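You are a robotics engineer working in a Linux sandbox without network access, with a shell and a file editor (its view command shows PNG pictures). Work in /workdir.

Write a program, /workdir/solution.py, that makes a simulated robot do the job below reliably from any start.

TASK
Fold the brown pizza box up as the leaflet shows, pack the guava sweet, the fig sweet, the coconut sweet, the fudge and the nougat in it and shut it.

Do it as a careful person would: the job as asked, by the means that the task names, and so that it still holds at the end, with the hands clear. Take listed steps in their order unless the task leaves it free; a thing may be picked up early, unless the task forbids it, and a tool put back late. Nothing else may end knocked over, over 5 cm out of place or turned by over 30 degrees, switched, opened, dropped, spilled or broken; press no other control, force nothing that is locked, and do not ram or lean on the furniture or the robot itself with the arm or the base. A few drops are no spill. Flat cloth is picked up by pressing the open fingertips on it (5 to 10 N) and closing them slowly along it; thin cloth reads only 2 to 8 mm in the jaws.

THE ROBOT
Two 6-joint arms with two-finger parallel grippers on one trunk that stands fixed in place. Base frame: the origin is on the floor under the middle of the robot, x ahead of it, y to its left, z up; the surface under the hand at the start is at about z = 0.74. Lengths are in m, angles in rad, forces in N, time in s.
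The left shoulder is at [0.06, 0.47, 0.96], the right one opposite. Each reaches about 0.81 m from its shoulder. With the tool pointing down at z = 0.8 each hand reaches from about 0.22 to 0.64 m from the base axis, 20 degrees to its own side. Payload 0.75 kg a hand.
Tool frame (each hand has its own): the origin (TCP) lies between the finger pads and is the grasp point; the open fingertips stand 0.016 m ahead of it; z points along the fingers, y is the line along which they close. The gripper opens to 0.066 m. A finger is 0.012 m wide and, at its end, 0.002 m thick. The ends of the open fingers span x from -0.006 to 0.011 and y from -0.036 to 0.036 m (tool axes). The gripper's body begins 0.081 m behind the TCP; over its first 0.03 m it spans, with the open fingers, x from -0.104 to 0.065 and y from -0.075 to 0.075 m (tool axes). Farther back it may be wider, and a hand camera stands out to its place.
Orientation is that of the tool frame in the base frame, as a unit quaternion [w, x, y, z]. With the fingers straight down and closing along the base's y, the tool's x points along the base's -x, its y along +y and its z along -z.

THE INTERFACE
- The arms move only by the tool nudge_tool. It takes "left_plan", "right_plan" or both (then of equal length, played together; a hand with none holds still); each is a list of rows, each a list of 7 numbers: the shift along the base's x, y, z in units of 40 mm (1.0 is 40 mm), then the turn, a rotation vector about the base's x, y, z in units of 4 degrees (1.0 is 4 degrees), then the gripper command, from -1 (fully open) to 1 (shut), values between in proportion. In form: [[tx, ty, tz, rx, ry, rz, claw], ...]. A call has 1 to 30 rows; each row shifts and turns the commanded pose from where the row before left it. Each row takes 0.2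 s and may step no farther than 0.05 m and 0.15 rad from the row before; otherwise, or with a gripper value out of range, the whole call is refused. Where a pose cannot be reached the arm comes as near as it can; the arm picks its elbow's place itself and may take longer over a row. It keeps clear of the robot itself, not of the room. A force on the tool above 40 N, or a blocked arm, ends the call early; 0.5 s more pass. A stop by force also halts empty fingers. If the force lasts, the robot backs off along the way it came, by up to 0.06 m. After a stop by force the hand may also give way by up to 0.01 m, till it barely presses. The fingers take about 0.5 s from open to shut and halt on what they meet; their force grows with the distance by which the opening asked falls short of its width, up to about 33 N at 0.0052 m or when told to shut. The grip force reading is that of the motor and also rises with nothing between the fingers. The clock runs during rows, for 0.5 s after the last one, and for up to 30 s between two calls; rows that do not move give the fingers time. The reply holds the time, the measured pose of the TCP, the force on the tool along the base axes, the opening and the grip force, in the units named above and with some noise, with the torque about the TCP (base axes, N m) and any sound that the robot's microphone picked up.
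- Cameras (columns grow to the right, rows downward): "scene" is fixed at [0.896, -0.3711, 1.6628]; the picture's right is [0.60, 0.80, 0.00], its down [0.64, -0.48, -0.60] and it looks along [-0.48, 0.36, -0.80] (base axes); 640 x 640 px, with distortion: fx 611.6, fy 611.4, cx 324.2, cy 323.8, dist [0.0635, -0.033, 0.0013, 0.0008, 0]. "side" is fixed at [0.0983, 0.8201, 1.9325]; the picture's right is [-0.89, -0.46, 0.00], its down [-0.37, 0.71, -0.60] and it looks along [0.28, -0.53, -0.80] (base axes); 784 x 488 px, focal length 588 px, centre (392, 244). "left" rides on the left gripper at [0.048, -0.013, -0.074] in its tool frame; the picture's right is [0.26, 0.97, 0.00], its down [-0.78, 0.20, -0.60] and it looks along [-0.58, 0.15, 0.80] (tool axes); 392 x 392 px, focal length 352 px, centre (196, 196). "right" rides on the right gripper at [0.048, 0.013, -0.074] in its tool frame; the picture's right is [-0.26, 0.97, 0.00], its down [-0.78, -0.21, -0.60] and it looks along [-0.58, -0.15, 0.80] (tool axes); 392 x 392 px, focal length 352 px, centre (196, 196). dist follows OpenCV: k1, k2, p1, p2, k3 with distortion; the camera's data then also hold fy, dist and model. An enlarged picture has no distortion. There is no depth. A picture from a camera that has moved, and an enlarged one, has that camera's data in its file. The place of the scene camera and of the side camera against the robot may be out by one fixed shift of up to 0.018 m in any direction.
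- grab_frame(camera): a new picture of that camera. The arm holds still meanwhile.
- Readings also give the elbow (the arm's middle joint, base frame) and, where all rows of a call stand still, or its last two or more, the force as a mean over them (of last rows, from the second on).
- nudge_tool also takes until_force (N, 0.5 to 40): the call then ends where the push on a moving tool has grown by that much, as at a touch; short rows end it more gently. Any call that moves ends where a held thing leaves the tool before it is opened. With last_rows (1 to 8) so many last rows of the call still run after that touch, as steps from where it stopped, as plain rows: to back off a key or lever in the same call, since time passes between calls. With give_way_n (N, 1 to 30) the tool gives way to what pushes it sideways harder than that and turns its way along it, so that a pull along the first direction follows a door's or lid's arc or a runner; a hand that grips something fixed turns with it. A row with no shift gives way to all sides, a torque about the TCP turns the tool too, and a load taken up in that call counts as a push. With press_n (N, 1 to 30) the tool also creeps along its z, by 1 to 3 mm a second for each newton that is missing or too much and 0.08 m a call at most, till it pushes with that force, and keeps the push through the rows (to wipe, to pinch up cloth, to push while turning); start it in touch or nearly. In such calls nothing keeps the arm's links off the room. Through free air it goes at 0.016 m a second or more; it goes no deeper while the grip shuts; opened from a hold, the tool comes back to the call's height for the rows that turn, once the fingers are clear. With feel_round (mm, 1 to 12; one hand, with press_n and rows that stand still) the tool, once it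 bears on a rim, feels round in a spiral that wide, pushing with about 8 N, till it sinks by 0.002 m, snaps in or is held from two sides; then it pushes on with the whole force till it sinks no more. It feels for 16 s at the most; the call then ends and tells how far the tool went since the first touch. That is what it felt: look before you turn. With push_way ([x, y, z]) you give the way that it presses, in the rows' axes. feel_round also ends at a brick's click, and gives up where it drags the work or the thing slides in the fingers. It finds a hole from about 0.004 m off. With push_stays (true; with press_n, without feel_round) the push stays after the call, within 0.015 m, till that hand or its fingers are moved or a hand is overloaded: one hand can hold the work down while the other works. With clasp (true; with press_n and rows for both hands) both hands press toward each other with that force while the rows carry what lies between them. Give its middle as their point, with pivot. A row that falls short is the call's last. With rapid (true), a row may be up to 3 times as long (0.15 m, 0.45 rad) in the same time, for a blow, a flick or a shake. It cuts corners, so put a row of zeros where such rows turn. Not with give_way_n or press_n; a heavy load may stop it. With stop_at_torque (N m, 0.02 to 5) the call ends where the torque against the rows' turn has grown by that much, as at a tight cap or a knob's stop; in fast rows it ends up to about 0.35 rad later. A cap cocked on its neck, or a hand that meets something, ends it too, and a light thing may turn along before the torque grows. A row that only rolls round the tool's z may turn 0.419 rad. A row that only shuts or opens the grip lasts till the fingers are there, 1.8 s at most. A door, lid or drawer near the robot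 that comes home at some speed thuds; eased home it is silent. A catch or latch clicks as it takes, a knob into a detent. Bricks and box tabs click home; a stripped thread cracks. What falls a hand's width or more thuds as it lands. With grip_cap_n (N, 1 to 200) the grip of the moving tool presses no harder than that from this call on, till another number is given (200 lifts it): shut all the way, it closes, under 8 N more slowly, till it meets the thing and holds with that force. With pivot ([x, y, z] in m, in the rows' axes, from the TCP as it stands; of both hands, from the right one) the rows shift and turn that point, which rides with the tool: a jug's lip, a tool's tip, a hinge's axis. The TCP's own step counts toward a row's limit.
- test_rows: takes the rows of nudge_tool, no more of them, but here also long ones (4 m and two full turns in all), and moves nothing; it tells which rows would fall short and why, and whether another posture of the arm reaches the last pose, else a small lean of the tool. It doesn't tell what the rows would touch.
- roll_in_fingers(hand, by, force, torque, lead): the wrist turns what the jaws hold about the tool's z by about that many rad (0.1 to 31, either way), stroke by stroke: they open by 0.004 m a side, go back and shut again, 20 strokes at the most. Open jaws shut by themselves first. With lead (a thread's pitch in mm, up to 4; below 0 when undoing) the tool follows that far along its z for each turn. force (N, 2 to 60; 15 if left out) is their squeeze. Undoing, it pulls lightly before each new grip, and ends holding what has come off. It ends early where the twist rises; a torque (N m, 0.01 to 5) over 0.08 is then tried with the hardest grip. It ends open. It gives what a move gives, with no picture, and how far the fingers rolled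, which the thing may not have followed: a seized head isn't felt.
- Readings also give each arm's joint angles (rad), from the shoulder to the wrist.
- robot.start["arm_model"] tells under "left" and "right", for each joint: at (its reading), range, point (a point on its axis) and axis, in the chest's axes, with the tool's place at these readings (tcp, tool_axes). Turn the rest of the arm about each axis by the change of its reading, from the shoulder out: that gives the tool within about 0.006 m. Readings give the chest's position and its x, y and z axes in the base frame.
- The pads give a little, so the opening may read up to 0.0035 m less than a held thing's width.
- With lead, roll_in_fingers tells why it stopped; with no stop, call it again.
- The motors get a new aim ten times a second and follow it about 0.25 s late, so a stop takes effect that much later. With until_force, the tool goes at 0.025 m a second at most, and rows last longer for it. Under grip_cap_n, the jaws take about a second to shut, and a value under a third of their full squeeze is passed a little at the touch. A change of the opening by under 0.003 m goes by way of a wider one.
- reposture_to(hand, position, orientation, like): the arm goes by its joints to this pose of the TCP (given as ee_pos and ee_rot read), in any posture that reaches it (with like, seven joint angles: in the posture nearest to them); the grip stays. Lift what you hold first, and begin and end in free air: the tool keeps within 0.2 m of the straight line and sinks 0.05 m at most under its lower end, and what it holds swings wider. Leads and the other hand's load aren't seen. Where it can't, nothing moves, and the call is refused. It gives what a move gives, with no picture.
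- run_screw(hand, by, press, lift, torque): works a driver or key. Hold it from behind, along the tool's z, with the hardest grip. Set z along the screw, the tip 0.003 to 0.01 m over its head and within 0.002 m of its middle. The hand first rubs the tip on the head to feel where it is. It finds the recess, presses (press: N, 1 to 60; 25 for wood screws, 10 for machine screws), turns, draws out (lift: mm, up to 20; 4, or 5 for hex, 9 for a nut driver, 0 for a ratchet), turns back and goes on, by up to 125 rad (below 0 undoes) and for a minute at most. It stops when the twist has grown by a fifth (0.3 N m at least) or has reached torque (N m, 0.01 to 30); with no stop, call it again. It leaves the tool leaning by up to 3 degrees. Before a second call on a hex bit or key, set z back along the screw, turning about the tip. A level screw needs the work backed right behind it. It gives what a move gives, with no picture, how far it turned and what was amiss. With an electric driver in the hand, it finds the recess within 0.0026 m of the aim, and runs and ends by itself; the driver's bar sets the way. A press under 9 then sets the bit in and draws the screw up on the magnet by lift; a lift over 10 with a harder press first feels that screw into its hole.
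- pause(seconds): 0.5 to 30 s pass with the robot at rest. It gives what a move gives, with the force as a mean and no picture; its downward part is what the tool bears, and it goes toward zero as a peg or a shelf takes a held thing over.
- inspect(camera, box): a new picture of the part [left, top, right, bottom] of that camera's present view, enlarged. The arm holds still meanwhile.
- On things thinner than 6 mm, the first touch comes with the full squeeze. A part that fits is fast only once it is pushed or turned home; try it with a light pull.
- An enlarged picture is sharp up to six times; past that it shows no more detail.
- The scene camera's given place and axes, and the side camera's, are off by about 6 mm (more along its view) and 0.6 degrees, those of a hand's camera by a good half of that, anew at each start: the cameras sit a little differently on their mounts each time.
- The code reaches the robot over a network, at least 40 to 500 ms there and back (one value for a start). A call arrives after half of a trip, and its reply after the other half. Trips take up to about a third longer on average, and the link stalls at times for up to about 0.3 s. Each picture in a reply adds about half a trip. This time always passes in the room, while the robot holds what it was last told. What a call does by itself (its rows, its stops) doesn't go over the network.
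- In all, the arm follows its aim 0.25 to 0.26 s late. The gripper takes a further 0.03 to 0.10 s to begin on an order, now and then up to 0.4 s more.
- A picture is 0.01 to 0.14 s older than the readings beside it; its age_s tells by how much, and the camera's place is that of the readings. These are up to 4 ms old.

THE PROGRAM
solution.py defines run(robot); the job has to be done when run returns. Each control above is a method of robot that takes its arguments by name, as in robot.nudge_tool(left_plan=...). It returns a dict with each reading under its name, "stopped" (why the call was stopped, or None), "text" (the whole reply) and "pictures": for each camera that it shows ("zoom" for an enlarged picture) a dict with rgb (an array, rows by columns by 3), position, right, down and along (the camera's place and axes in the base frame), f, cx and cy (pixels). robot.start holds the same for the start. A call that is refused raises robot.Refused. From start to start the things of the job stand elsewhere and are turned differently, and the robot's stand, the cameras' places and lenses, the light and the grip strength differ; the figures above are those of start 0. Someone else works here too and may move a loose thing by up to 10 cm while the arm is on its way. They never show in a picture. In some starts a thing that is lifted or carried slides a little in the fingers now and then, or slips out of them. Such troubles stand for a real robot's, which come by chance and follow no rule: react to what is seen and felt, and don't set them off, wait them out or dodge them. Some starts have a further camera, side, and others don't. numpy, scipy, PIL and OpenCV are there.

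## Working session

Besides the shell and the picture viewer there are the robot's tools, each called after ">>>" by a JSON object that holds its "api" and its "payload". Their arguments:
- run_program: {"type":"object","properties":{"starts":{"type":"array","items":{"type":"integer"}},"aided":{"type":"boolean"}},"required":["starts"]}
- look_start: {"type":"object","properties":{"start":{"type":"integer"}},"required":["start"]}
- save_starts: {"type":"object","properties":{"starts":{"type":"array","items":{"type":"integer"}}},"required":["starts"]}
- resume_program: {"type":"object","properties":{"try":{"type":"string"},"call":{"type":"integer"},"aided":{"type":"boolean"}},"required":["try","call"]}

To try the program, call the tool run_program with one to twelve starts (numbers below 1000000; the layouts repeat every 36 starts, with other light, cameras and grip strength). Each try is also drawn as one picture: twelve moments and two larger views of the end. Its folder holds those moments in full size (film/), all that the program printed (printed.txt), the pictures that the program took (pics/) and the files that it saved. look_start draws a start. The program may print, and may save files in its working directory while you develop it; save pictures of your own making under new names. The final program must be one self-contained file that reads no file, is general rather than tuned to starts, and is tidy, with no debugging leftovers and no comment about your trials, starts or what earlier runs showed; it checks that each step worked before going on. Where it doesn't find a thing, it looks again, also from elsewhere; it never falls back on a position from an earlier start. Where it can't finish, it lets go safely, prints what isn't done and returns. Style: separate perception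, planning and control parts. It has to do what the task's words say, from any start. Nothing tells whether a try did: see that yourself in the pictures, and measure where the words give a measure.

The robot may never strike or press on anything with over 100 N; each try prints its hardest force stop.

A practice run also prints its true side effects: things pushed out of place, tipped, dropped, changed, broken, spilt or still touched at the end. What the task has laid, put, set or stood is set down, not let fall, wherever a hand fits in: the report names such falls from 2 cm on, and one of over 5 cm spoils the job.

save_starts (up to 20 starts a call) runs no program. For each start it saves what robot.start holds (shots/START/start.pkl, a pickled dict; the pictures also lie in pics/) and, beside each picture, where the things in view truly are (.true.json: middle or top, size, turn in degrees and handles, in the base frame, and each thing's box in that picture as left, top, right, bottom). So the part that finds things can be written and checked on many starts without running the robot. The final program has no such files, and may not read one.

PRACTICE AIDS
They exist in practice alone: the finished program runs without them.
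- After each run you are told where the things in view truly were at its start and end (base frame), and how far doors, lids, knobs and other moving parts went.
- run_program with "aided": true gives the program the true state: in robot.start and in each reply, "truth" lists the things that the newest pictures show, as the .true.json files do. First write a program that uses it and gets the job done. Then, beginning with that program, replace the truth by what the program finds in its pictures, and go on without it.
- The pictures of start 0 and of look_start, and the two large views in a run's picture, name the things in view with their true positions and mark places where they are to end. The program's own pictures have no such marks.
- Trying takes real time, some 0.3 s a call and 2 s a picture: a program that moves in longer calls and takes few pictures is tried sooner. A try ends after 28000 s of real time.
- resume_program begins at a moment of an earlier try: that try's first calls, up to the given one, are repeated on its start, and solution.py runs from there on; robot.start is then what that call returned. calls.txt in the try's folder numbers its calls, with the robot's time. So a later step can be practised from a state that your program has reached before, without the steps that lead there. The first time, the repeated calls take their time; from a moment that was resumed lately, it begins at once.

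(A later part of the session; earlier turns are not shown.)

```bash
cd /workdir && cat src/d_plan.py src/e_control.py
```

```text
# ---------------------------------------------------------------- planning

TIP = np.array([3.1, 0, 16.2]) * MM
WRIST = 0.216
NO_PUSH = np.zeros(3)
SHOULDERS = {'left': np.array([0.06, 0.47, 0.96]), 'right': np.array([0.06, -0.47, 0.96])}


class Pose:
    """Where the middle between the fingertips is to be, the tool's axes, the opening, and the push of a tip."""

    def __init__(self, tip, axes, gap=OPEN, push=NO_PUSH, finger=0):
        self.tip, self.axes, self.gap, self.push, self.finger = np.array(tip, float), axes, gap, np.array(push, float), finger

    @staticmethod
    def at(point, axes, gap=OPEN, finger=0, push=0.0, jaws=None):
        """The pose with the lowest point of one finger's tip (-1 or 1; 0 for both) at a point."""
        tip = point - axes[:, 1] * finger * gap / 2 + UP * 4.8 * MM * abs(axes[2, 0])
        return Pose(tip, axes, gap if jaws is None else jaws, -UP * push, finger * gap / 2)

    def but(self, **changes):
        return Pose(**{**vars(self), **changes})

    def raised(self, by):
        return self.but(tip=self.tip + UP * by, push=NO_PUSH)

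    def tool(self):
        return self.tip - self.axes @ TIP, self.axes

    def towards(self, other, step=0.025):
        """Even steps from this pose to another."""
        w = turn_of(other.axes @ self.axes.T)
        count = 1 + int(max(np.linalg.norm(other.tip - self.tip) / step, np.linalg.norm(w) / 0.12,
                            np.linalg.norm(other.push - self.push) / 6))
        return [Pose(self.tip + (other.tip - self.tip) * u, turn(w * u) @ self.axes, self.gap + (other.gap - self.gap) * u,
                     self.push + (other.push - self.push) * u, other.finger) for u in np.arange(1, count + 1) / count]


def through(start, poses, step=0.025):
    """A path along straight lines from one pose through others."""
    path = []
    for pose in poses:
        path += start.towards(pose, step)
        start = pose
    return path


def leaning(box, hand, lean, close):
    """Tool axes for a hand that leans back by these degrees along the box's x and y and closes along a line of the box.

    Of the two ways round, it is the one with the camera towards the hand's own shoulder."""
    axes = tool_frame(-box.way(*np.tan(np.array(lean) * DEG), 1), box.way(*close, 0))
    return axes * [-1, -1, 1] if axes[:, 0] @ (SHOULDERS[hand] - [0.4, 0, 0.96]) < 0 else axes


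def rolled(axes, out, degrees):
    """Tool axes turned so that the finger on the side `out` rises."""
    return turn(cross(out, UP) * degrees * DEG) @ axes


def finger_on(axes, way):
    return 1 if axes[:, 1] @ way > 0 else -1


def finger_outline(gap, fingers):
    """Points along the edges of these fingers, from the middle between the tips, in tool axes."""
    ends = np.array([[(7.9, 0.6, 16.2), (23.8, 0.6, -53)], [(-1.7, 0.6, 16.2), (-16.3, 0.6, -53)],
                     [(7.9, 1.5, 16.2), (23.8, 25.9, -53)], [(-1.7, 1.5, 16.2), (-16.3, 25.9, -53)]]) * MM
    points = np.concatenate([np.linspace(a, b, 60) for a, b in ends]) + [0, gap / 2, 0]
    return np.concatenate([points * [1, finger, 1] for finger in fingers]) - TIP


def against(box, name, spot, axes, gap=0.0, fingers=(-1, 1), force=0.0):
    """The pose in which fingers bear on a panel's outer face, with their tip at a spot of it (mm on the flat blank)."""
    index = NAMES.index(name)
    R, t = (part[index] for part in box.frames())
    finger = np.mean(fingers) * gap / 2
    tip = R @ (np.array([*spot, 0]) * MM) + t - axes[:, 1] * finger
    points = (tip + finger_outline(gap, fingers) @ axes.T - t) @ R
    over = SHEET.panel_at(points[:, :2]) == index
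    depth = max(points[over, 2].max(initial=0.0), 0.0) + CARD / 2
    return Pose(tip - R[:, 2] * depth, axes, gap, R[:, 2] * force, finger)


YIELD, SET = 13.0, 0.6


def set_after(degrees):
    """The angle that a crease keeps after it was bent this far."""
    return SET * max(degrees - YIELD, 0)


def bend_for(degrees):
    return YIELD + degrees / SET


def moment(length, degrees, rest):
    """What a crease of this length (mm) pushes back with, in N m, when it is bent from the angle it rests at."""
    return 2.1e-5 * length * max(degrees - max(rest, set_after(degrees)), 0)


class Flap:
    """A panel that is bent up from the table, and the place along its crease where a finger meets it (all in mm)."""

    def __init__(self, name, along, last=None):
        _, crease, out, outline = PANELS[name]
        self.name, self.last, self.out = name, last or name, np.array(out, float)
        self.crease = np.where(self.out == 0, along, crease)
        self.length = np.ptp(np.array(outline) @ self.out[::-1])
        self.width = next(w for w in np.arange(60, 0, -0.25)
                          if SHEET.panel_at((self.crease + self.out * w) * MM) == NAMES.index(self.last))

    def at(self, box, out, z):
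        return box.point(*(self.crease + self.out * out), z)

    def edge(self, box):
        """How far out from the crease and how high above the table the lower side of the free edge is."""
        corner = np.array([[*(self.crease + self.out * self.width), -1.5]]) * MM
        corner = box.local(box.place([NAMES.index(self.last)], corner)[0])
        return (corner[:2] - self.crease) @ self.out, corner[2]


def pinch_path(box, flap, axes, inside, roll):
    """One tip presses inside the crease, the other closes on the edge and lifts it as the hand rolls."""
    out, span, press = box.way(*flap.out, 0), (inside + flap.edge(box)[0]) * MM, 18

    def pose(z, degrees, gap, push=0.0, jaws=None):
        return Pose.at(flap.at(box, -inside, z), rolled(axes, out, degrees), gap, -finger_on(axes, out), push, jaws)

    wide, tight = min(span + 0.008, OPEN), span - 0.006
    down = through(pose(10, -3, wide), [pose(5, -3, wide), pose(3, -3, wide, press)])
    squeeze = [pose(3, -3, span + 0.001, press, tight)] * 5
    lift = [pose(3, degrees, span - 0.003 * (degrees / 30) ** 2, press, tight) for degrees in np.linspace(-3, roll, 5)[1:]]
    away = [lift[-1], lift[-1].but(push=lift[-1].push / 2), lift[-1].raised(0.002), lift[-1].raised(0.02)]
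    return [pose(10, -3, wide)] + down + squeeze + lift + away


def bend_path(box, flap, axes, angles, rest):
    """A finger's pad follows the edge of a flap up, and its tip then presses the flap over."""
    out, path = box.way(*flap.out, 0), []
    first_bite = np.clip(flap.edge(box)[1] - 1.5, 0, 10)
    for degrees in angles:
        c, s = np.cos(degrees * DEG), np.sin(degrees * DEG)
        along, outer = out * c + UP * s, out * s - UP * c
        bite = np.interp(degrees, [40, 85], [first_bite, 11])
        point = flap.at(box, 0.6, 1.5) + (along * flap.width + outer * 1.5 - (UP if c > 0 else along) * bite) * MM
        lever = (flap.width - bite * (s if c > 0 else 1)) * MM
        path.append(Pose.at(point, axes, OPEN, finger_on(axes, out)).but(push=-outer * moment(flap.length, degrees, rest) / lever))
    return path


def ear_path(box, name, axes, angles, rest):
    """The shut fingers sweep an ear round its upright crease."""
    _, (x, y), (_, out), outline = PANELS[name]
    lever = np.ptp(np.array(outline)[:, 1]) - 17
    return [against(box.changed({name: degrees * DEG}), name, (x, y + out * lever), axes,
                    force=moment(43, degrees, rest) / lever / MM) for degrees in angles]


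ROLL_OVER = np.array([
    # front wall, wall top, inner wall (degrees); fingertip's distance from the edge (mm); hand's lean (degrees)
    (0, 0, 0, 0, 30), (20, 4, 3, 2, 30), (45, 10, 8, 6, 30), (66, 18, 13, 12, 30), (82, 28, 20, 17, 30),
    (90, 40, 30, 18, 30), (90, 52, 42, 18, 27), (90, 66, 57, 17, 15), (90, 78, 72, 16, 5), (90, 86, 86, 15, 0)], float)


def roll_over_path(box, hand):
    """One finger pushes the front wall up and its far end over; the other then backs the wall from outside."""
    creases, out, path = ('front wall', 'wall top', 'inner wall'), box.way(0, -1, 0), []
    flap = Flap('wall top', 0, 'inner wall')
    height = flap.edge(box)[1]
    for place in np.arange(0, len(ROLL_OVER) - 0.9, 1 / 4):
        *angles, bite, lean = (np.interp(place, np.arange(len(ROLL_OVER)), column) for column in ROLL_OVER.T)
        state = box.changed({name: max(a * DEG, min(box[name], 2 * a * DEG + 15 * DEG)) for name, a in zip(creases, angles)})
        axes = leaning(box, hand, (0, -lean), (0, 1))
        inner, total = -finger_on(axes, out), sum(state[name] for name in creases) / DEG
        if total < 80:
            edge_out, edge_z = flap.edge(state)
            below = min(max(bite, min(height, 8) - 2), edge_z - 1.5) * MM
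            tip = flap.at(box, edge_out, edge_z) + (axes[:, 2] * np.cos(19.4 * DEG) - axes[:, 1] * inner * np.sin(19.4 * DEG)) * below
            path.append(Pose(tip - axes[:, 1] * inner * 1.5 * MM, axes, 0.0))
            continue
        force = moment(178, angles[2], 0) / (45 - bite) / MM
        pose = against(state, 'inner wall', (0, -196.5 + bite), axes, 0.0, (inner,), force)
        backing = ((box.point(0, -98.6, 0) - pose.tip) @ out) / abs(axes[:, 1] @ out)
        gap = np.interp(total, [85, 130, 160, 184], [0, 0.052, 0.052, backing])
        path.append(Pose(pose.tip - axes[:, 1] * inner * gap / 2, axes, gap, pose.push * np.interp(total, [180, 250], [1, 0]), inner * gap / 2))
    return path


def looking_at(hand, target, height, heading, nod=0, tilt=0):
    """A pose with the tips at a height above the table, whose camera looks at a point.

    The heading counts from straight ahead towards the other arm; a nod makes the view steeper."""
    side = 1 if hand == 'left' else -1
    ahead = turn(UP * -side * heading * DEG)[:, 0]
    axes = turn(cross(UP, ahead) * nod * DEG) @ turn(ahead * side * tilt * DEG) @ tool_frame(-UP, cross(UP, ahead))
    eye, along = axes @ (np.array([0.048, -side * 0.013, -0.074]) - TIP), axes @ [-0.58, side * 0.15, 0.8]
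    return Pose(target - eye - along * (TABLE + height + eye[2] - target[2]) / -along[2], axes)


# place on the blank's front half and on its lid half (mm); height, heading, nod, tilt
SURVEY = [((0, -60), (0, 230), 0.17, 50, 15, 0), ((-90, -130), (-70, 280), 0.16, 0, 0, 18),
          ((80, -110), (80, 270), 0.14, 130, 10, -15), ((-90, -110), (-80, 150), 0.10, 90, 22, 15),
          ((90, 40), (90, 130), 0.11, 90, -15, -20), ((-60, -150), (-40, 320), 0.09, 20, 10, -18),
          ((-70, 20), (-70, 140), 0.09, 70, -10, 22), ((70, -120), (70, 280), 0.08, 100, 0, 0)]


def survey_poses(box, hand):
    """Poses from which a hand sees the flat blank with its joints turned in many ways, each on its own side."""
    side, poses = 1 if hand == 'left' else -1, []
    middle, in_front = box.point(0, 85, 0)[1], box.way(0, -1, 0)[1] * side > 0
    for front, back, *view in SURVEY:
        x, y = front if in_front else back
        pose = looking_at(hand, box.point(x * -np.sign(box.way(1, 0, 0)[0]), y, 0), *view)
        tip = [np.clip(pose.tip[0], 0.27, 0.42), middle + side * max(side * (pose.tip[1] - middle), 0.14), pose.tip[2]]
        poses.append(pose.but(tip=tip))
    return poses


# ---------------------------------------------------------------- control


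class Setback(Exception):
    """A move did not go as planned; the step may be tried again."""


class Arm:
    """Turns poses into rows, allowing for the joints' errors, friction, sag and softness."""

    FRICTION = np.array([2.5, 16.5, 8.0, 2.5, 4.0, 3.5]) / 1000
    SAG = np.array([0, 2.8, 1.4, 0, 0, 0]) / 1000
    STIFFNESS = np.array([140.0, 210, 230, 60, 110, 30])

    def __init__(self, name, start):
        self.name = name
        self.kinematics = Kinematics(start['arm_model'][name], np.array(start['chest position'], float))
        self.calibration = Calibration(self.kinematics)
        self.friction = self.FRICTION.copy()
        self.read(start)
        self.restart(self.q - self.SAG * self.kinematics.weight_torques(self.q), OPEN)

    def read(self, reply):
        self.q = self.kinematics.solve(np.array(reply[self.name + '_ee_pos']), from_quat(reply[self.name + '_ee_rot']),
                                       np.array(reply[self.name + '_joint angles'])[JOINTS])[0]
        self.opening, self.grip = reply[self.name + '_finger_gap'], reply[self.name + '_finger_force']
        self.force = np.array(reply.get(self.name + '_mean force', reply[self.name + '_ft_force']))

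    def restart(self, commanded, gap):
        """Takes the place where the arm stands as its goal, with these joint angles commanded."""
        self.command, self.aim, self.goal = self.kinematics.pose(commanded), self.q.copy(), self.pose().but(gap=gap)
        self.heading, self.came, self.bias = np.zeros(6), np.zeros(6), np.zeros(6)

    def pose(self):
        p, R = self.kinematics.pose(self.q + self.calibration.joint_errors(self.q))
        return Pose(p + R @ TIP, R, self.opening)

    def joints_along(self, path):
        """The readings at which the hand truly is at each pose, or None if one is out of reach."""
        q, joints = self.aim + self.calibration.joint_errors(self.aim), []
        for pose in path:
            q, miss = self.kinematics.solve(*pose.tool(), q)
            if miss > 0.001:
                return None
            joints.append(q - self.calibration.joint_errors(q))
        return joints

    def nearest(self, pose):
        """The pose, drawn towards the shoulder until the arm reaches it with something to spare."""
        wrist = pose.tip - pose.axes[:, 2] * WRIST - SHOULDERS[self.name]
        return pose.but(tip=pose.tip - unit(wrist * [1, 1, 0]) * max(np.linalg.norm(wrist) - 0.56, 0))

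    def rows(self, path, joints):
        rows = []
        for pose, q in zip(path, joints):
            self.heading = np.clip(self.heading + (q - self.aim) / 0.0015, -1, 1)
            self.aim, self.goal = q, pose
            rows += self.rows_to_aim()
        return rows

    def rows_to_aim(self):
        p, R, points, axes = self.kinematics.chain(self.aim)
        torques = np.cross(axes, p + R @ (TIP + [0, self.goal.finger, 0]) - points) @ self.goal.push
        p, R = self.kinematics.pose(self.aim - self.SAG * self.kinematics.weight_torques(self.aim)
                                    + self.friction * self.heading + self.bias + torques / self.STIFFNESS)
        shift, w = p - self.command[0], turn_of(R @ self.command[1].T)
        self.command = p, R
        count = 1 + int(max(np.linalg.norm(shift) / 0.049, np.linalg.norm(w) / 0.148))
        claw = np.clip(1 - 2 * self.goal.gap / OPEN, -1, 1)
        return [[float(v) for v in np.r_[shift / count / 0.04, w / count / (4 * DEG), claw]]] * count

    def rest(self):
        """Rows that take the allowance for friction away again, so that the joints do not creep on."""
        self.came, self.heading = self.heading, np.zeros(6)
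        return self.rows_to_aim()

    def learn(self):
        """Learns from where the arm has come to rest in free air; tells whether it is close to its goal."""
        error = self.aim - self.q
        off = np.abs(error) > np.array([0.7, 0.8, 1.2, 4, 3, 4]) / 1000
        lesson = error * off * (np.abs(self.came) > 0.9)
        self.bias += 0.6 * lesson
        self.friction = np.clip(self.friction + 0.3 * lesson * self.came, 0.5 * self.FRICTION, 1.4 * self.FRICTION)
        close = np.linalg.norm(self.goal.tip - self.pose().tip) < 0.0015 and np.abs(error).max() < 0.012
        self.heading = np.sign(error) * off * (not close)
        return close


class Hands:
    """Moves the two arms and takes their pictures."""

    def __init__(self, robot):
        self.robot, self.heard = robot, ''
        self.arms = {name: Arm(name, robot.start) for name in ('left', 'right')}

    def take(self, reply):
        for arm in self.arms.values():
            arm.read(reply)
        self.heard += reply['text']
        if reply['stopped']:
            for arm in self.arms.values():
                arm.restart(arm.q, arm.goal.gap)
            raise Setback(reply['stopped'])

    def send(self, plans, **options):
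        count = max(len(rows) for rows in plans.values())
        plans = {arm.name + '_plan': rows + [[0.0] * 6 + rows[-1][6:]] * (count - len(rows)) for arm, rows in plans.items()}
        for first in range(0, count, 30):
            self.take(self.robot.nudge_tool(**{key: rows[first:first + 30] for key, rows in plans.items()}, **options))

    def play(self, paths, wait=2, **options):
        """Runs a path of poses for each of these arms at the same time."""
        joints, plans = {arm: arm.joints_along(path) for arm, path in paths.items()}, {}
        if None in joints.values():
            raise Setback('out of reach')
        for arm, path in paths.items():
            rows = arm.rows(path, joints[arm]) or arm.rows_to_aim()
            plans[arm] = rows + ([[0.0] * 6 + rows[-1][6:]] * wait + arm.rest() if wait else [])
        self.send(plans, **options)

    def move(self, arm, *poses, step=0.025, **options):
        self.play({arm: through(arm.goal, poses, step)}, **options)

    def settle(self, arm):
        for _ in range(2):
            if arm.learn():
                return
            self.play({arm: []})

    def view(self, arm):
        reply = self.robot.grab_frame(camera=arm.name)
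        return HandView(reply['pictures'][arm.name], arm.calibration, arm.q, arm.opening)
```

```bash
cd /workdir && cat exp/dev.py exp/ops.py exp/e9.py exp/e11.py; cat lg.sh
```

```text
import pickle, copy, re
SEEN=set()
FAKE=False
LOG=open('log.txt','w')
def log(*a):
    print(*a,file=LOG); LOG.flush()
np.set_printoptions(precision=1,suppress=True,linewidth=200)
def freeze(o,memo):
    if id(o) in memo: return memo[id(o)]
    if isinstance(o,Spy): return ('SPY',)
    if type(o).__module__==Spy.__module__ and hasattr(o,'__dict__'):
        r=memo[id(o)]={'CLASS':type(o).__name__}; r.update({k:freeze(v,memo) for k,v in vars(o).items()}); return r
    if isinstance(o,dict): return {k:freeze(v,memo) for k,v in o.items()}
    if isinstance(o,(list,tuple)): return type(o)(freeze(v,memo) for v in o)
    return copy.deepcopy(o)
def thaw(o,memo,spy):
    if id(o) in memo: return memo[id(o)]
    if isinstance(o,tuple) and len(o)==1 and isinstance(o[0],str) and o[0]=='SPY': return spy
    if isinstance(o,dict) and 'CLASS' in o:
        c=globals()[o['CLASS']]; r=memo[id(o)]=c.__new__(c); r.__dict__.update({k:thaw(v,memo,spy) for k,v in o.items() if k!='CLASS'}); return r
    if isinstance(o,dict): return {k:thaw(v,memo,spy) for k,v in o.items()}
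    if isinstance(o,(list,tuple)): return type(o)(thaw(v,memo,spy) for v in o)
    return o
class Spy:
    """counts calls, keeps truth and pictures"""
    def __init__(s,robot):
        s.robot=robot; s.start=robot.start; s.Refused=robot.Refused; s.n=0; s.truth={}; s.fresh={}; s.states={}; s.shots=[]; s.r=robot.start; s.note(robot.start)
        s.cams={k:{a:b for a,b in v.items() if a!='rgb'} for k,v in robot.start.get('pictures',{}).items()}
    def note(s,r):
        for t in r.get('truth',[]): s.truth[t['name'].replace('brown pizza ','').replace('box ','')]=t
    def __getattr__(s,name):
        def call(**kw):
            r=getattr(s.robot,name)(**kw); s.n+=1; s.note(r)
            if 'left_ee_pos' in r: s.r=r
            for l in r['text'].split('\n'):
                if l.strip() and not l.startswith(('time:','left_','right_','chest ','left joints','right joints')) and name!='test_rows':
                    key=re.sub(r'[-\d.]+','',l)[:60]
                    if key not in SEEN or any(w in l for w in('sound','click','thud','hear','short','ended')): log('TEXT #%d'%s.n,l[:400])
                    SEEN.add(key)
            if r.get('stopped'): log('STOPPED #%d'%s.n,r['stopped'])
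            if r.get('pictures'): s.shots.append(dict(n=s.n,reply={k:v for k,v in s.r.items() if k not in('pictures','truth','text')},pics={k:dict(v,rgb=cv2.imencode('.png',v['rgb'])[1]) for k,v in r['pictures'].items()},truth=dict(s.truth)))
            return r
        return call
    def tell(s,tag=''):
        b=s.truth.get('box',{'centre':[0,0,0]}); r=s.r
        log(tag,'#%d'%s.n,'t%.0f'%r['time'],np.array(b.get('centre'))*1000,b.get('yaw'),b.get('tilt') or '',{k:v['now'] for k,v in s.truth.items() if abs(v.get('now',0))>1.5},
            'F',*[np.array(r[h+'_ft_force']) for h in('left','right')],'gap %.1f %.1f'%(r['left_finger_gap']*1000,r['right_finger_gap']*1000))
    def zoom(s,X,half=0.13,cam='scene'):
        p=s.cams[cam]; d=np.array(X)-p['position']; z=d@p['along']
        u=p['cx']+p['f']*(d@p['right'])/z; v=p['cy']+p['f']*(d@p['down'])/z; h=p['f']*half/z
        s.inspect(camera=cam,box=[int(u-h),int(v-h),int(u+h),int(v+h)])
    def mark(s,tag,job):
        s.states[s.n]=dict(job=freeze(job,{}),truth=dict(s.truth),cams=s.cams); log('MARK',tag,s.n)
    def resume(s,run,n):
        st=pickle.load(open('/workdir/runs/%s/state.pkl'%run,'rb'))[n]; s.n=n; s.truth=st['truth']; s.cams=st['cams']; return thaw(st['job'],{},s)
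    def save(s):
        pickle.dump(s.states,open('state.pkl','wb')); pickle.dump(s.shots,open('shots.pkl','wb'))
def run(robot):
    global SPY
    SPY=Spy(robot)
    try: main(SPY)
    finally: SPY.save()


class Job:
    def __init__(s,robot):
        s.hands=Hands(robot); s.F,s.H=s.hands.arms['left'],s.hands.arms['right']
        s.robot=robot
    def survey(s):
        arms=list(s.hands.arms.values())
        s.hands.play({a:through(a.goal,[looking_at(a.name,np.array([0.38,0,TABLE]),0.24,90)],0.04) for a in arms})
        views=[s.hands.view(a) for a in arms]
        s.box,score=find_blank(views+[Picture(s.robot.start['pictures']['scene'])])
        if FAKE: s.box=Box(*SPY.truth0['centre'][:2],TABLE,SPY.truth0['yaw']*DEG)
        log('coarse',s.box['x'],s.box['y'],s.box['yaw']/DEG,score)
        s.box=calibrate(views,s.box,(50,35,24))
        for poses in zip(*[survey_poses(s.box,a.name) for a in arms]):
            s.hands.play({a:through(a.goal,[a.nearest(p)],0.04) for a,p in zip(arms,poses)}); views+=[s.hands.view(a) for a in arms]
        s.box=calibrate(views,s.box,(60,45,30,20,13,8,5,3,3))
        for a in arms: a.goal=a.pose()
        if s.box.way(0,-1,0)[1]<0: s.F,s.H=s.H,s.F
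        SPY.tell('CALIBRATED %.1f %.1f %.1f %.1f agree %.0f/%.0f'%(s.box['x']*1000,s.box['y']*1000,s.box['z']*1000,s.box['yaw']/DEG,*agreement(views,s.box)))
        log(np.array([np.median(np.abs(np.r_[0,Edges(v,s.box,8).misses(s.box)])) for v in views]))
    def expect(s,**v): s.box=s.box.changed(v)
    def look(s,*arms,tag='look',quiet=False):
        views=[s.hands.view(a) for a in arms]; prior=s.box.values
        if not FAKE: s.box=s.box.changed({k:v['now']*DEG for k,v in SPY.truth.items() if 'now' in v})
        b0=s.box
        s.box,sure=track(views,s.box,dict(x=.006,y=.006,yaw=.04),(30,20,12,7,4,3))
        for sh in SPY.shots[-len(arms):]: sh.update(box=s.box.values,prior=prior,tag=tag,cal={n:a.calibration.values for n,a in s.hands.arms.items()})
        t='%s moved %.1f %.1f %.1f agree %.0f/%.0f |'%(tag,*b0.local(s.box.point(0,0,0))[:2],(s.box['yaw']-b0['yaw'])/DEG,*agreement(views,s.box))
        log(t) if quiet else SPY.tell(t)
    def rep(s,tag,arm):
        p=arm.pose(); log(tag,arm.name,'tips',*[s.box.local(p.tip+p.axes[:,1]*k*p.gap/2) for k in(-1,1)],'err',(p.tip-arm.goal.tip)@turn(UP*s.box['yaw'])*1000,'grip',arm.grip,'F',arm.force@turn(UP*s.box['yaw']))
    def axes(s,arm,lean,close): return leaning(s.box,arm.name,lean,close)
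    def way_to(s,arm,pose,z=0.085):
        g=arm.goal; h=s.box['z']+z; lifted=g.raised(max(0,h-g.tip[2]))
        return through(g,([g.raised(0)] if g.push.any() else [])+[lifted,pose.raised(max(0,h-pose.tip[2])),pose],0.04)
    def go(s,arm,pose,z=0.085,**k): s.hands.play({arm:s.way_to(arm,pose,z)},**k)
    def watch(s,arm,x,y,z=150,lean=5):
        """a pose from which the camera looks at a place of the box"""
        ax=s.axes(arm,(0,-lean if arm is s.F else lean),(1,0)); along=ax@[-0.58,0.15 if arm.name=='left' else -0.15,0.8]
        eye=s.box.point(x,y,15)-along*((z+75)*MM/-along[2])
        return Pose(eye-ax@(np.array([0.048,-0.013 if arm.name=='left' else 0.013,-0.074])-TIP),ax)
    def hold(s,arm,x,y,lean,gap=0.04,N=22):
        ax=s.axes(arm,lean,(1,0)); P=lambda z,**k: Pose.at(s.box.point(x,y,z),ax,gap,**k)
        s.hands.play({arm:s.way_to(arm,P(10))+through(P(10),[P(5),P(3,push=N)])})
    def pinch(s,arm,flap,lean=(0,0),inside=10,roll=27):
        for t in range(4):
            if flap.edge(s.box)[1]>4.5: return
            path=lambda: pinch_path(s.box,flap,s.axes(arm,lean,flap.out),inside,roll)
            s.go(arm,path()[0]); s.hands.settle(arm); s.look(arm,tag='  pre-pinch '+flap.name,quiet=True)
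            p=path(); s.hands.play({arm:p[:-4]},grip_cap_n=10,wait=0); s.rep('  rolled',arm); SPY.tell('   ')
            s.hands.play({arm:p[-4:]},wait=0)
            s.hands.move(arm,p[0].raised(0.05),grip_cap_n=200); s.expect(**{flap.last:10*DEG}); s.look(arm,tag='PINCHED '+flap.name)
    def bend(s,arm,flap,lean,goal,extra=0):
        now=min(s.box[flap.name]/DEG,88); o=s.box.way(*flap.out,0)
        def path(a,b,step,rest): return bend_path(s.box,flap,rolled(s.axes(arm,lean,flap.out),o,-3),np.linspace(a,b,int(abs(b-a)/step)+2),rest)
        start=lambda: (lambda p: p.but(tip=p.tip+o*0.006+UP*0.001))(path(now,goal,7,now)[0])
        s.go(arm,start()); s.hands.settle(arm); s.look(arm,tag='  pre-bend '+flap.name,quiet=True)
        p=path(now,goal,7,now); p+=[p[-1].but(push=p[-1].push+unit(p[-1].push)*extra)]
        s.hands.play({arm:[start()]+p}); s.rep('  bent',arm); SPY.tell('   ')
        back=path(goal,max(now,set_after(goal)-10),20,set_after(goal))
        s.hands.play({arm:back+through(back[-1],[back[-1].raised(0.05)])}); s.expect(**{flap.name:set_after(goal)*DEG})
    def ear(s,arm,name,lean,goal):
        now=s.box[name]/DEG
        def path(a,b,step,rest): return ear_path(s.box,name,s.axes(arm,lean,(1,0)),np.linspace(a,b,int(abs(b-a)/step)+2),rest)
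        s.go(arm,path(now-14,goal,10,now)[0]); s.hands.settle(arm); s.look(arm,tag='  pre-ear '+name,quiet=True)
        s.hands.play({arm:path(now-14,goal,10,now)}); s.rep('  swept',arm); SPY.tell('   ')
        back=path(goal,set_after(goal)-8,20,set_after(goal))
        s.hands.play({arm:back+through(back[-1],[back[-1].raised(0.04)])}); s.expect(**{name:set_after(goal)*DEG})
    def drag(s,x,y,yaw,N=7,spots=(-110,190)):
        b=s.box; spots={s.F:(spots[0],(0,-15)),s.H:(spots[1],(0,15))}
        P=lambda b,a,z,**k: Pose.at(b.point(0,spots[a][0],z),leaning(b,a.name,spots[a][1],(1,0)),0.05,**k)
        s.hands.play({a:s.way_to(a,P(b,a,10)) for a in spots},wait=0)
        s.hands.play({a:through(a.goal,[P(b,a,6),P(b,a,3,push=N)],0.02) for a in spots})
        dy=(yaw-b['yaw']+np.pi)%(2*np.pi)-np.pi; n=int(np.hypot(x-b['x'],y-b['y'])/0.01+abs(dy)/0.05)+2
        bs=[b.changed(dict(x=b['x']+(x-b['x'])*u,y=b['y']+(y-b['y'])*u,yaw=b['yaw']+dy*u)) for u in np.arange(1,n+1)/n]
        def path(a):
            ps=[P(c,a,3,push=N) for c in [b]+bs]
            return [q.but(push=q.push+unit(q.tip-p.tip)*0.5*N) for p,q in zip(ps,ps[1:])]
        s.hands.play({a:path(a) for a in spots}); s.box=bs[-1]
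        s.both(s.watch(s.F,0,-60),s.watch(s.H,0,200)); s.look(s.F,s.H,tag='after drag')
    def both(s,f,h): s.hands.play({s.F:s.way_to(s.F,f),s.H:s.way_to(s.H,h)})
def main(robot):
    global JOB
    JOB=j=Job(robot); F,H=j.F,j.H; h=j.hands
    j.drag(0.385,0.06,np.pi)
    for s,name in ((-1,'left side'),(1,'right side')):
        j.pinch(F,Flap(name,-55),(0,-5))
        j.hold(H,-s*35,30,(0,35))
        j.bend(F,Flap(name,-25),(0,-20),150,8)
        j.both(j.watch(F,s*50,-40),j.watch(H,s*50,170)); j.look(F,H,tag='AFTER '+name)
    robot.mark('sides',j)
    j.hold(H,0,32,(0,35),0.066)
    for side,s in SIDES.items():
        j.ear(F,side+' front ear',(0,-12),160); j.go(F,j.watch(F,s*50,-90,100,0)); j.look(F,H,tag='AFTER ear')
    j.both(j.watch(F,0,-60),j.watch(H,0,170)); j.hold(F,0,-20,(0,-30),0.05)
    for side,s in SIDES.items():
        j.ear(H,side+' back ear',(0,12),160); j.go(H,j.watch(H,s*50,90,100,0)); j.look(F,H,tag='AFTER ear')
    j.both(j.watch(F,0,-60),j.watch(H,0,170)); j.look(F,H,tag='EARS'); robot.zoom(j.box.point(0,0,0),0.2); robot.mark('ears',j)
    j.go(H,j.watch(H,0,230))
    j.pinch(F,Flap('wall top',0,'inner wall'),(0,0),3,32); robot.mark('front pinched',j)
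    j.hold(H,0,35,(0,32),0.026)
    p=roll_over_path(j.box,F.name); o=j.box.way(0,-1,0)
    j.go(F,p[0].but(tip=p[0].tip+o*0.007)); h.settle(F); j.look(F,tag='  pre-roll'); p=roll_over_path(j.box,F.name)
    for k in range(0,len(p),4):
        h.play({F:p[max(k-3,0):k+1]},wait=0); j.rep('  roll %d'%k,F); robot.tell('     ')
        if k in(20,28): robot.zoom(j.box.point(0,-90,30),0.1)
    h.play({F:[p[-1].but(gap=0)]*3}); j.rep('  shut',F); robot.tell('     '); robot.zoom(j.box.point(0,-90,30),0.1)
    h.play({F:[p[-1].but(gap=0.03)]*3}); j.expect(**dict.fromkeys(('front wall','wall top','inner wall'),np.pi/2))
    j.both(j.watch(F,0,-60),j.watch(H,0,120)); j.look(F,H,tag='FRONT'); robot.zoom(j.box.point(0,0,0),0.2); robot.mark('front',j)
def snap(j,arm,flap,tag):
    p=arm.pose(); o=j.box.way(*flap.out,0); k=finger_on(p.axes,o)
    v=j.hands.view(arm); b,_=track([v],j.box.changed({flap.name:SPY.truth.get(flap.name,{'now':0})['now']*DEG}),dict(x=.006,y=.006,yaw=.04),(12,7,4,3))
    t=[b.local(p.tip+p.axes[:,1]*s*p.gap/2) for s in(k,-k)]; u=[(x[:2]-flap.crease)@flap.out for x in t]
    Rb=np.stack([o,cross(UP,o),UP],1)
    log('%-9s out %5.1f z %4.1f in %5.1f z %4.1f gap %4.1f grip %4.1f ang %4.1f box %s F %s tq %4.1f'%(tag,u[0]-flap.width,t[0][2],u[1],t[1][2],arm.opening*1000,arm.grip,SPY.truth.get(flap.name,{'now':0})['now'],(b.point(0,0,0)-j.box.point(0,0,0))@Rb[:,:2]*1000,arm.force@Rb,np.array(SPY.r[arm.name+'_ft_torque'])@cross(o,UP)))
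    uv=v.pixels((p.tip+p.axes[:,1]*k*p.gap/2)[None])[0].astype(int); im=np.pad(np.clip(v.rgb,0,255).astype(np.uint8),((60,60),(60,60),(0,0)))[uv[1]+15:uv[1]+105,uv[0]+15:uv[0]+105]
    im=cv2.resize(im,(225,225),interpolation=cv2.INTER_CUBIC); cv2.putText(im,tag,(2,12),0,0.45,(255,255,0)); STRIP.append(im)
STRIP=[]
def one_hand(j,arm,flap,inside,r0,N=20,cap=12):
    h=j.hands; o=j.box.way(*flap.out,0); ax=j.axes(arm,(0,-5 if arm is j.F else 5),flap.out); log('ONE',flap.name,r0,N,cap)
    def P(z,r,gap=OPEN,push=0.0,jaws=None): return Pose.at(flap.at(j.box,-inside,z),rolled(ax,o,r),gap,-finger_on(ax,o),push,jaws)
    j.go(arm,P(10,r0)); h.settle(arm); j.look(arm,tag='  pre',quiet=True); span=(inside+flap.edge(j.box)[0])*MM
    h.move(arm,P(6,r0),P(2,r0,push=N),wait=0); snap(j,arm,flap,'press')
    h.play({arm:[P(2,r0,span+0.002,N,0)]*2},grip_cap_n=cap,wait=0); snap(j,arm,flap,'squeeze'); g=arm.opening
    for r in (-1,1,4,8,14,22):
        h.play({arm:[P(2,r,g-0.004*(r/30)**2,N,0)]},wait=0); snap(j,arm,flap,'roll %d'%r)
    last=arm.goal; g=min(OPEN,arm.opening+0.005)
    h.play({arm:[last.but(push=last.push/2),last.raised(0.003).but(gap=g),last.raised(0.02).but(gap=g)]},wait=0)
def two_hands(j,arm,other,flap,spot,hlean,lean,cap,down=12,P_=8):
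    h=j.hands; o=j.box.way(*flap.out,0); ax=rolled(j.axes(arm,lean,flap.out),o,-5); j.hold(other,*spot,hlean,N=24); log('TWO',flap.name,cap)
    def P(u,z,push=NO_PUSH,gap=OPEN,jaws=None): return Pose.at(flap.at(j.box,u,z),ax,gap,finger_on(ax,o),0,jaws).but(push=push)
    w=flap.width; j.go(arm,P(w+3,7)); h.settle(arm); j.look(arm,tag='  pre',quiet=True)
    h.move(arm,P(w+3,3),P(w+3,-1,-UP*down),wait=0); snap(j,arm,flap,'press')
    h.play({arm:[P(w+3,-1,-UP*down-o*P_/2,jaws=0),P(w+3,-1,-UP*down-o*P_,jaws=0)]},grip_cap_n=cap,wait=0); snap(j,arm,flap,'squeeze'); g=arm.opening
    for z,d in((-1,down/2),(-1,0),(1,0),(4,0),(9,0),(16,0)):
        h.play({arm:[P(w,z,-o*P_-UP*d,g,0)]},wait=0); snap(j,arm,flap,'z %d'%z)
    last=arm.goal; h.play({arm:[last.but(gap=OPEN,push=last.push/2),last.but(gap=OPEN,push=NO_PUSH),last.raised(0.02).but(gap=OPEN)]},wait=0)
def main(robot):
    global JOB
    JOB=j=Job(robot); h=j.hands; j.survey(); F,H=j.F,j.H
    j.drag(0.395,0.07,np.pi); robot.mark('dragged',j)
    def done(arm): h.move(arm,arm.goal.raised(0.04).but(gap=OPEN),grip_cap_n=200); j.both(j.watch(F,0,-60),j.watch(H,0,230)); j.look(F,H,tag='RESULT')
    try:
        one_hand(j,F,Flap('left side',-30),10,-2.7); done(F)
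        one_hand(j,H,Flap('left lid wing',262),18,-2.0); done(H)
        two_hands(j,H,F,Flap('lid flap',0),(0,200),(14,-30),(0,5),8); done(H)
    finally:
        while len(STRIP)%8: STRIP.append(STRIP[0]*0)
        cv2.imwrite('strip.png',np.vstack([np.hstack(STRIP[i:i+8]) for i in range(0,len(STRIP),8)])[...,::-1])
    if not FAKE:
        p=Pose([0.235,0.1,TABLE+0.06],j.axes(F,(0,0),(1,0))); j.go(F,p)
        for z in(-0.05,0.05):
            h.move(F,F.goal.raised(z),step=0.01); log(robot.r['text'][:300].split('time:')[0],'|',robot.r['text'][-300:],F.pose().tip*1000,F.goal.tip*1000)
#!/bin/bash
d=$(ls -d /workdir/runs/${1}* | tail -1)
sed -e "s/'//g; s/left /L/g; s/right /R/g; s/front /f/g; s/back /b/g; s/  */ /g" $d/log.txt | cut -c1-${2:-200}
```

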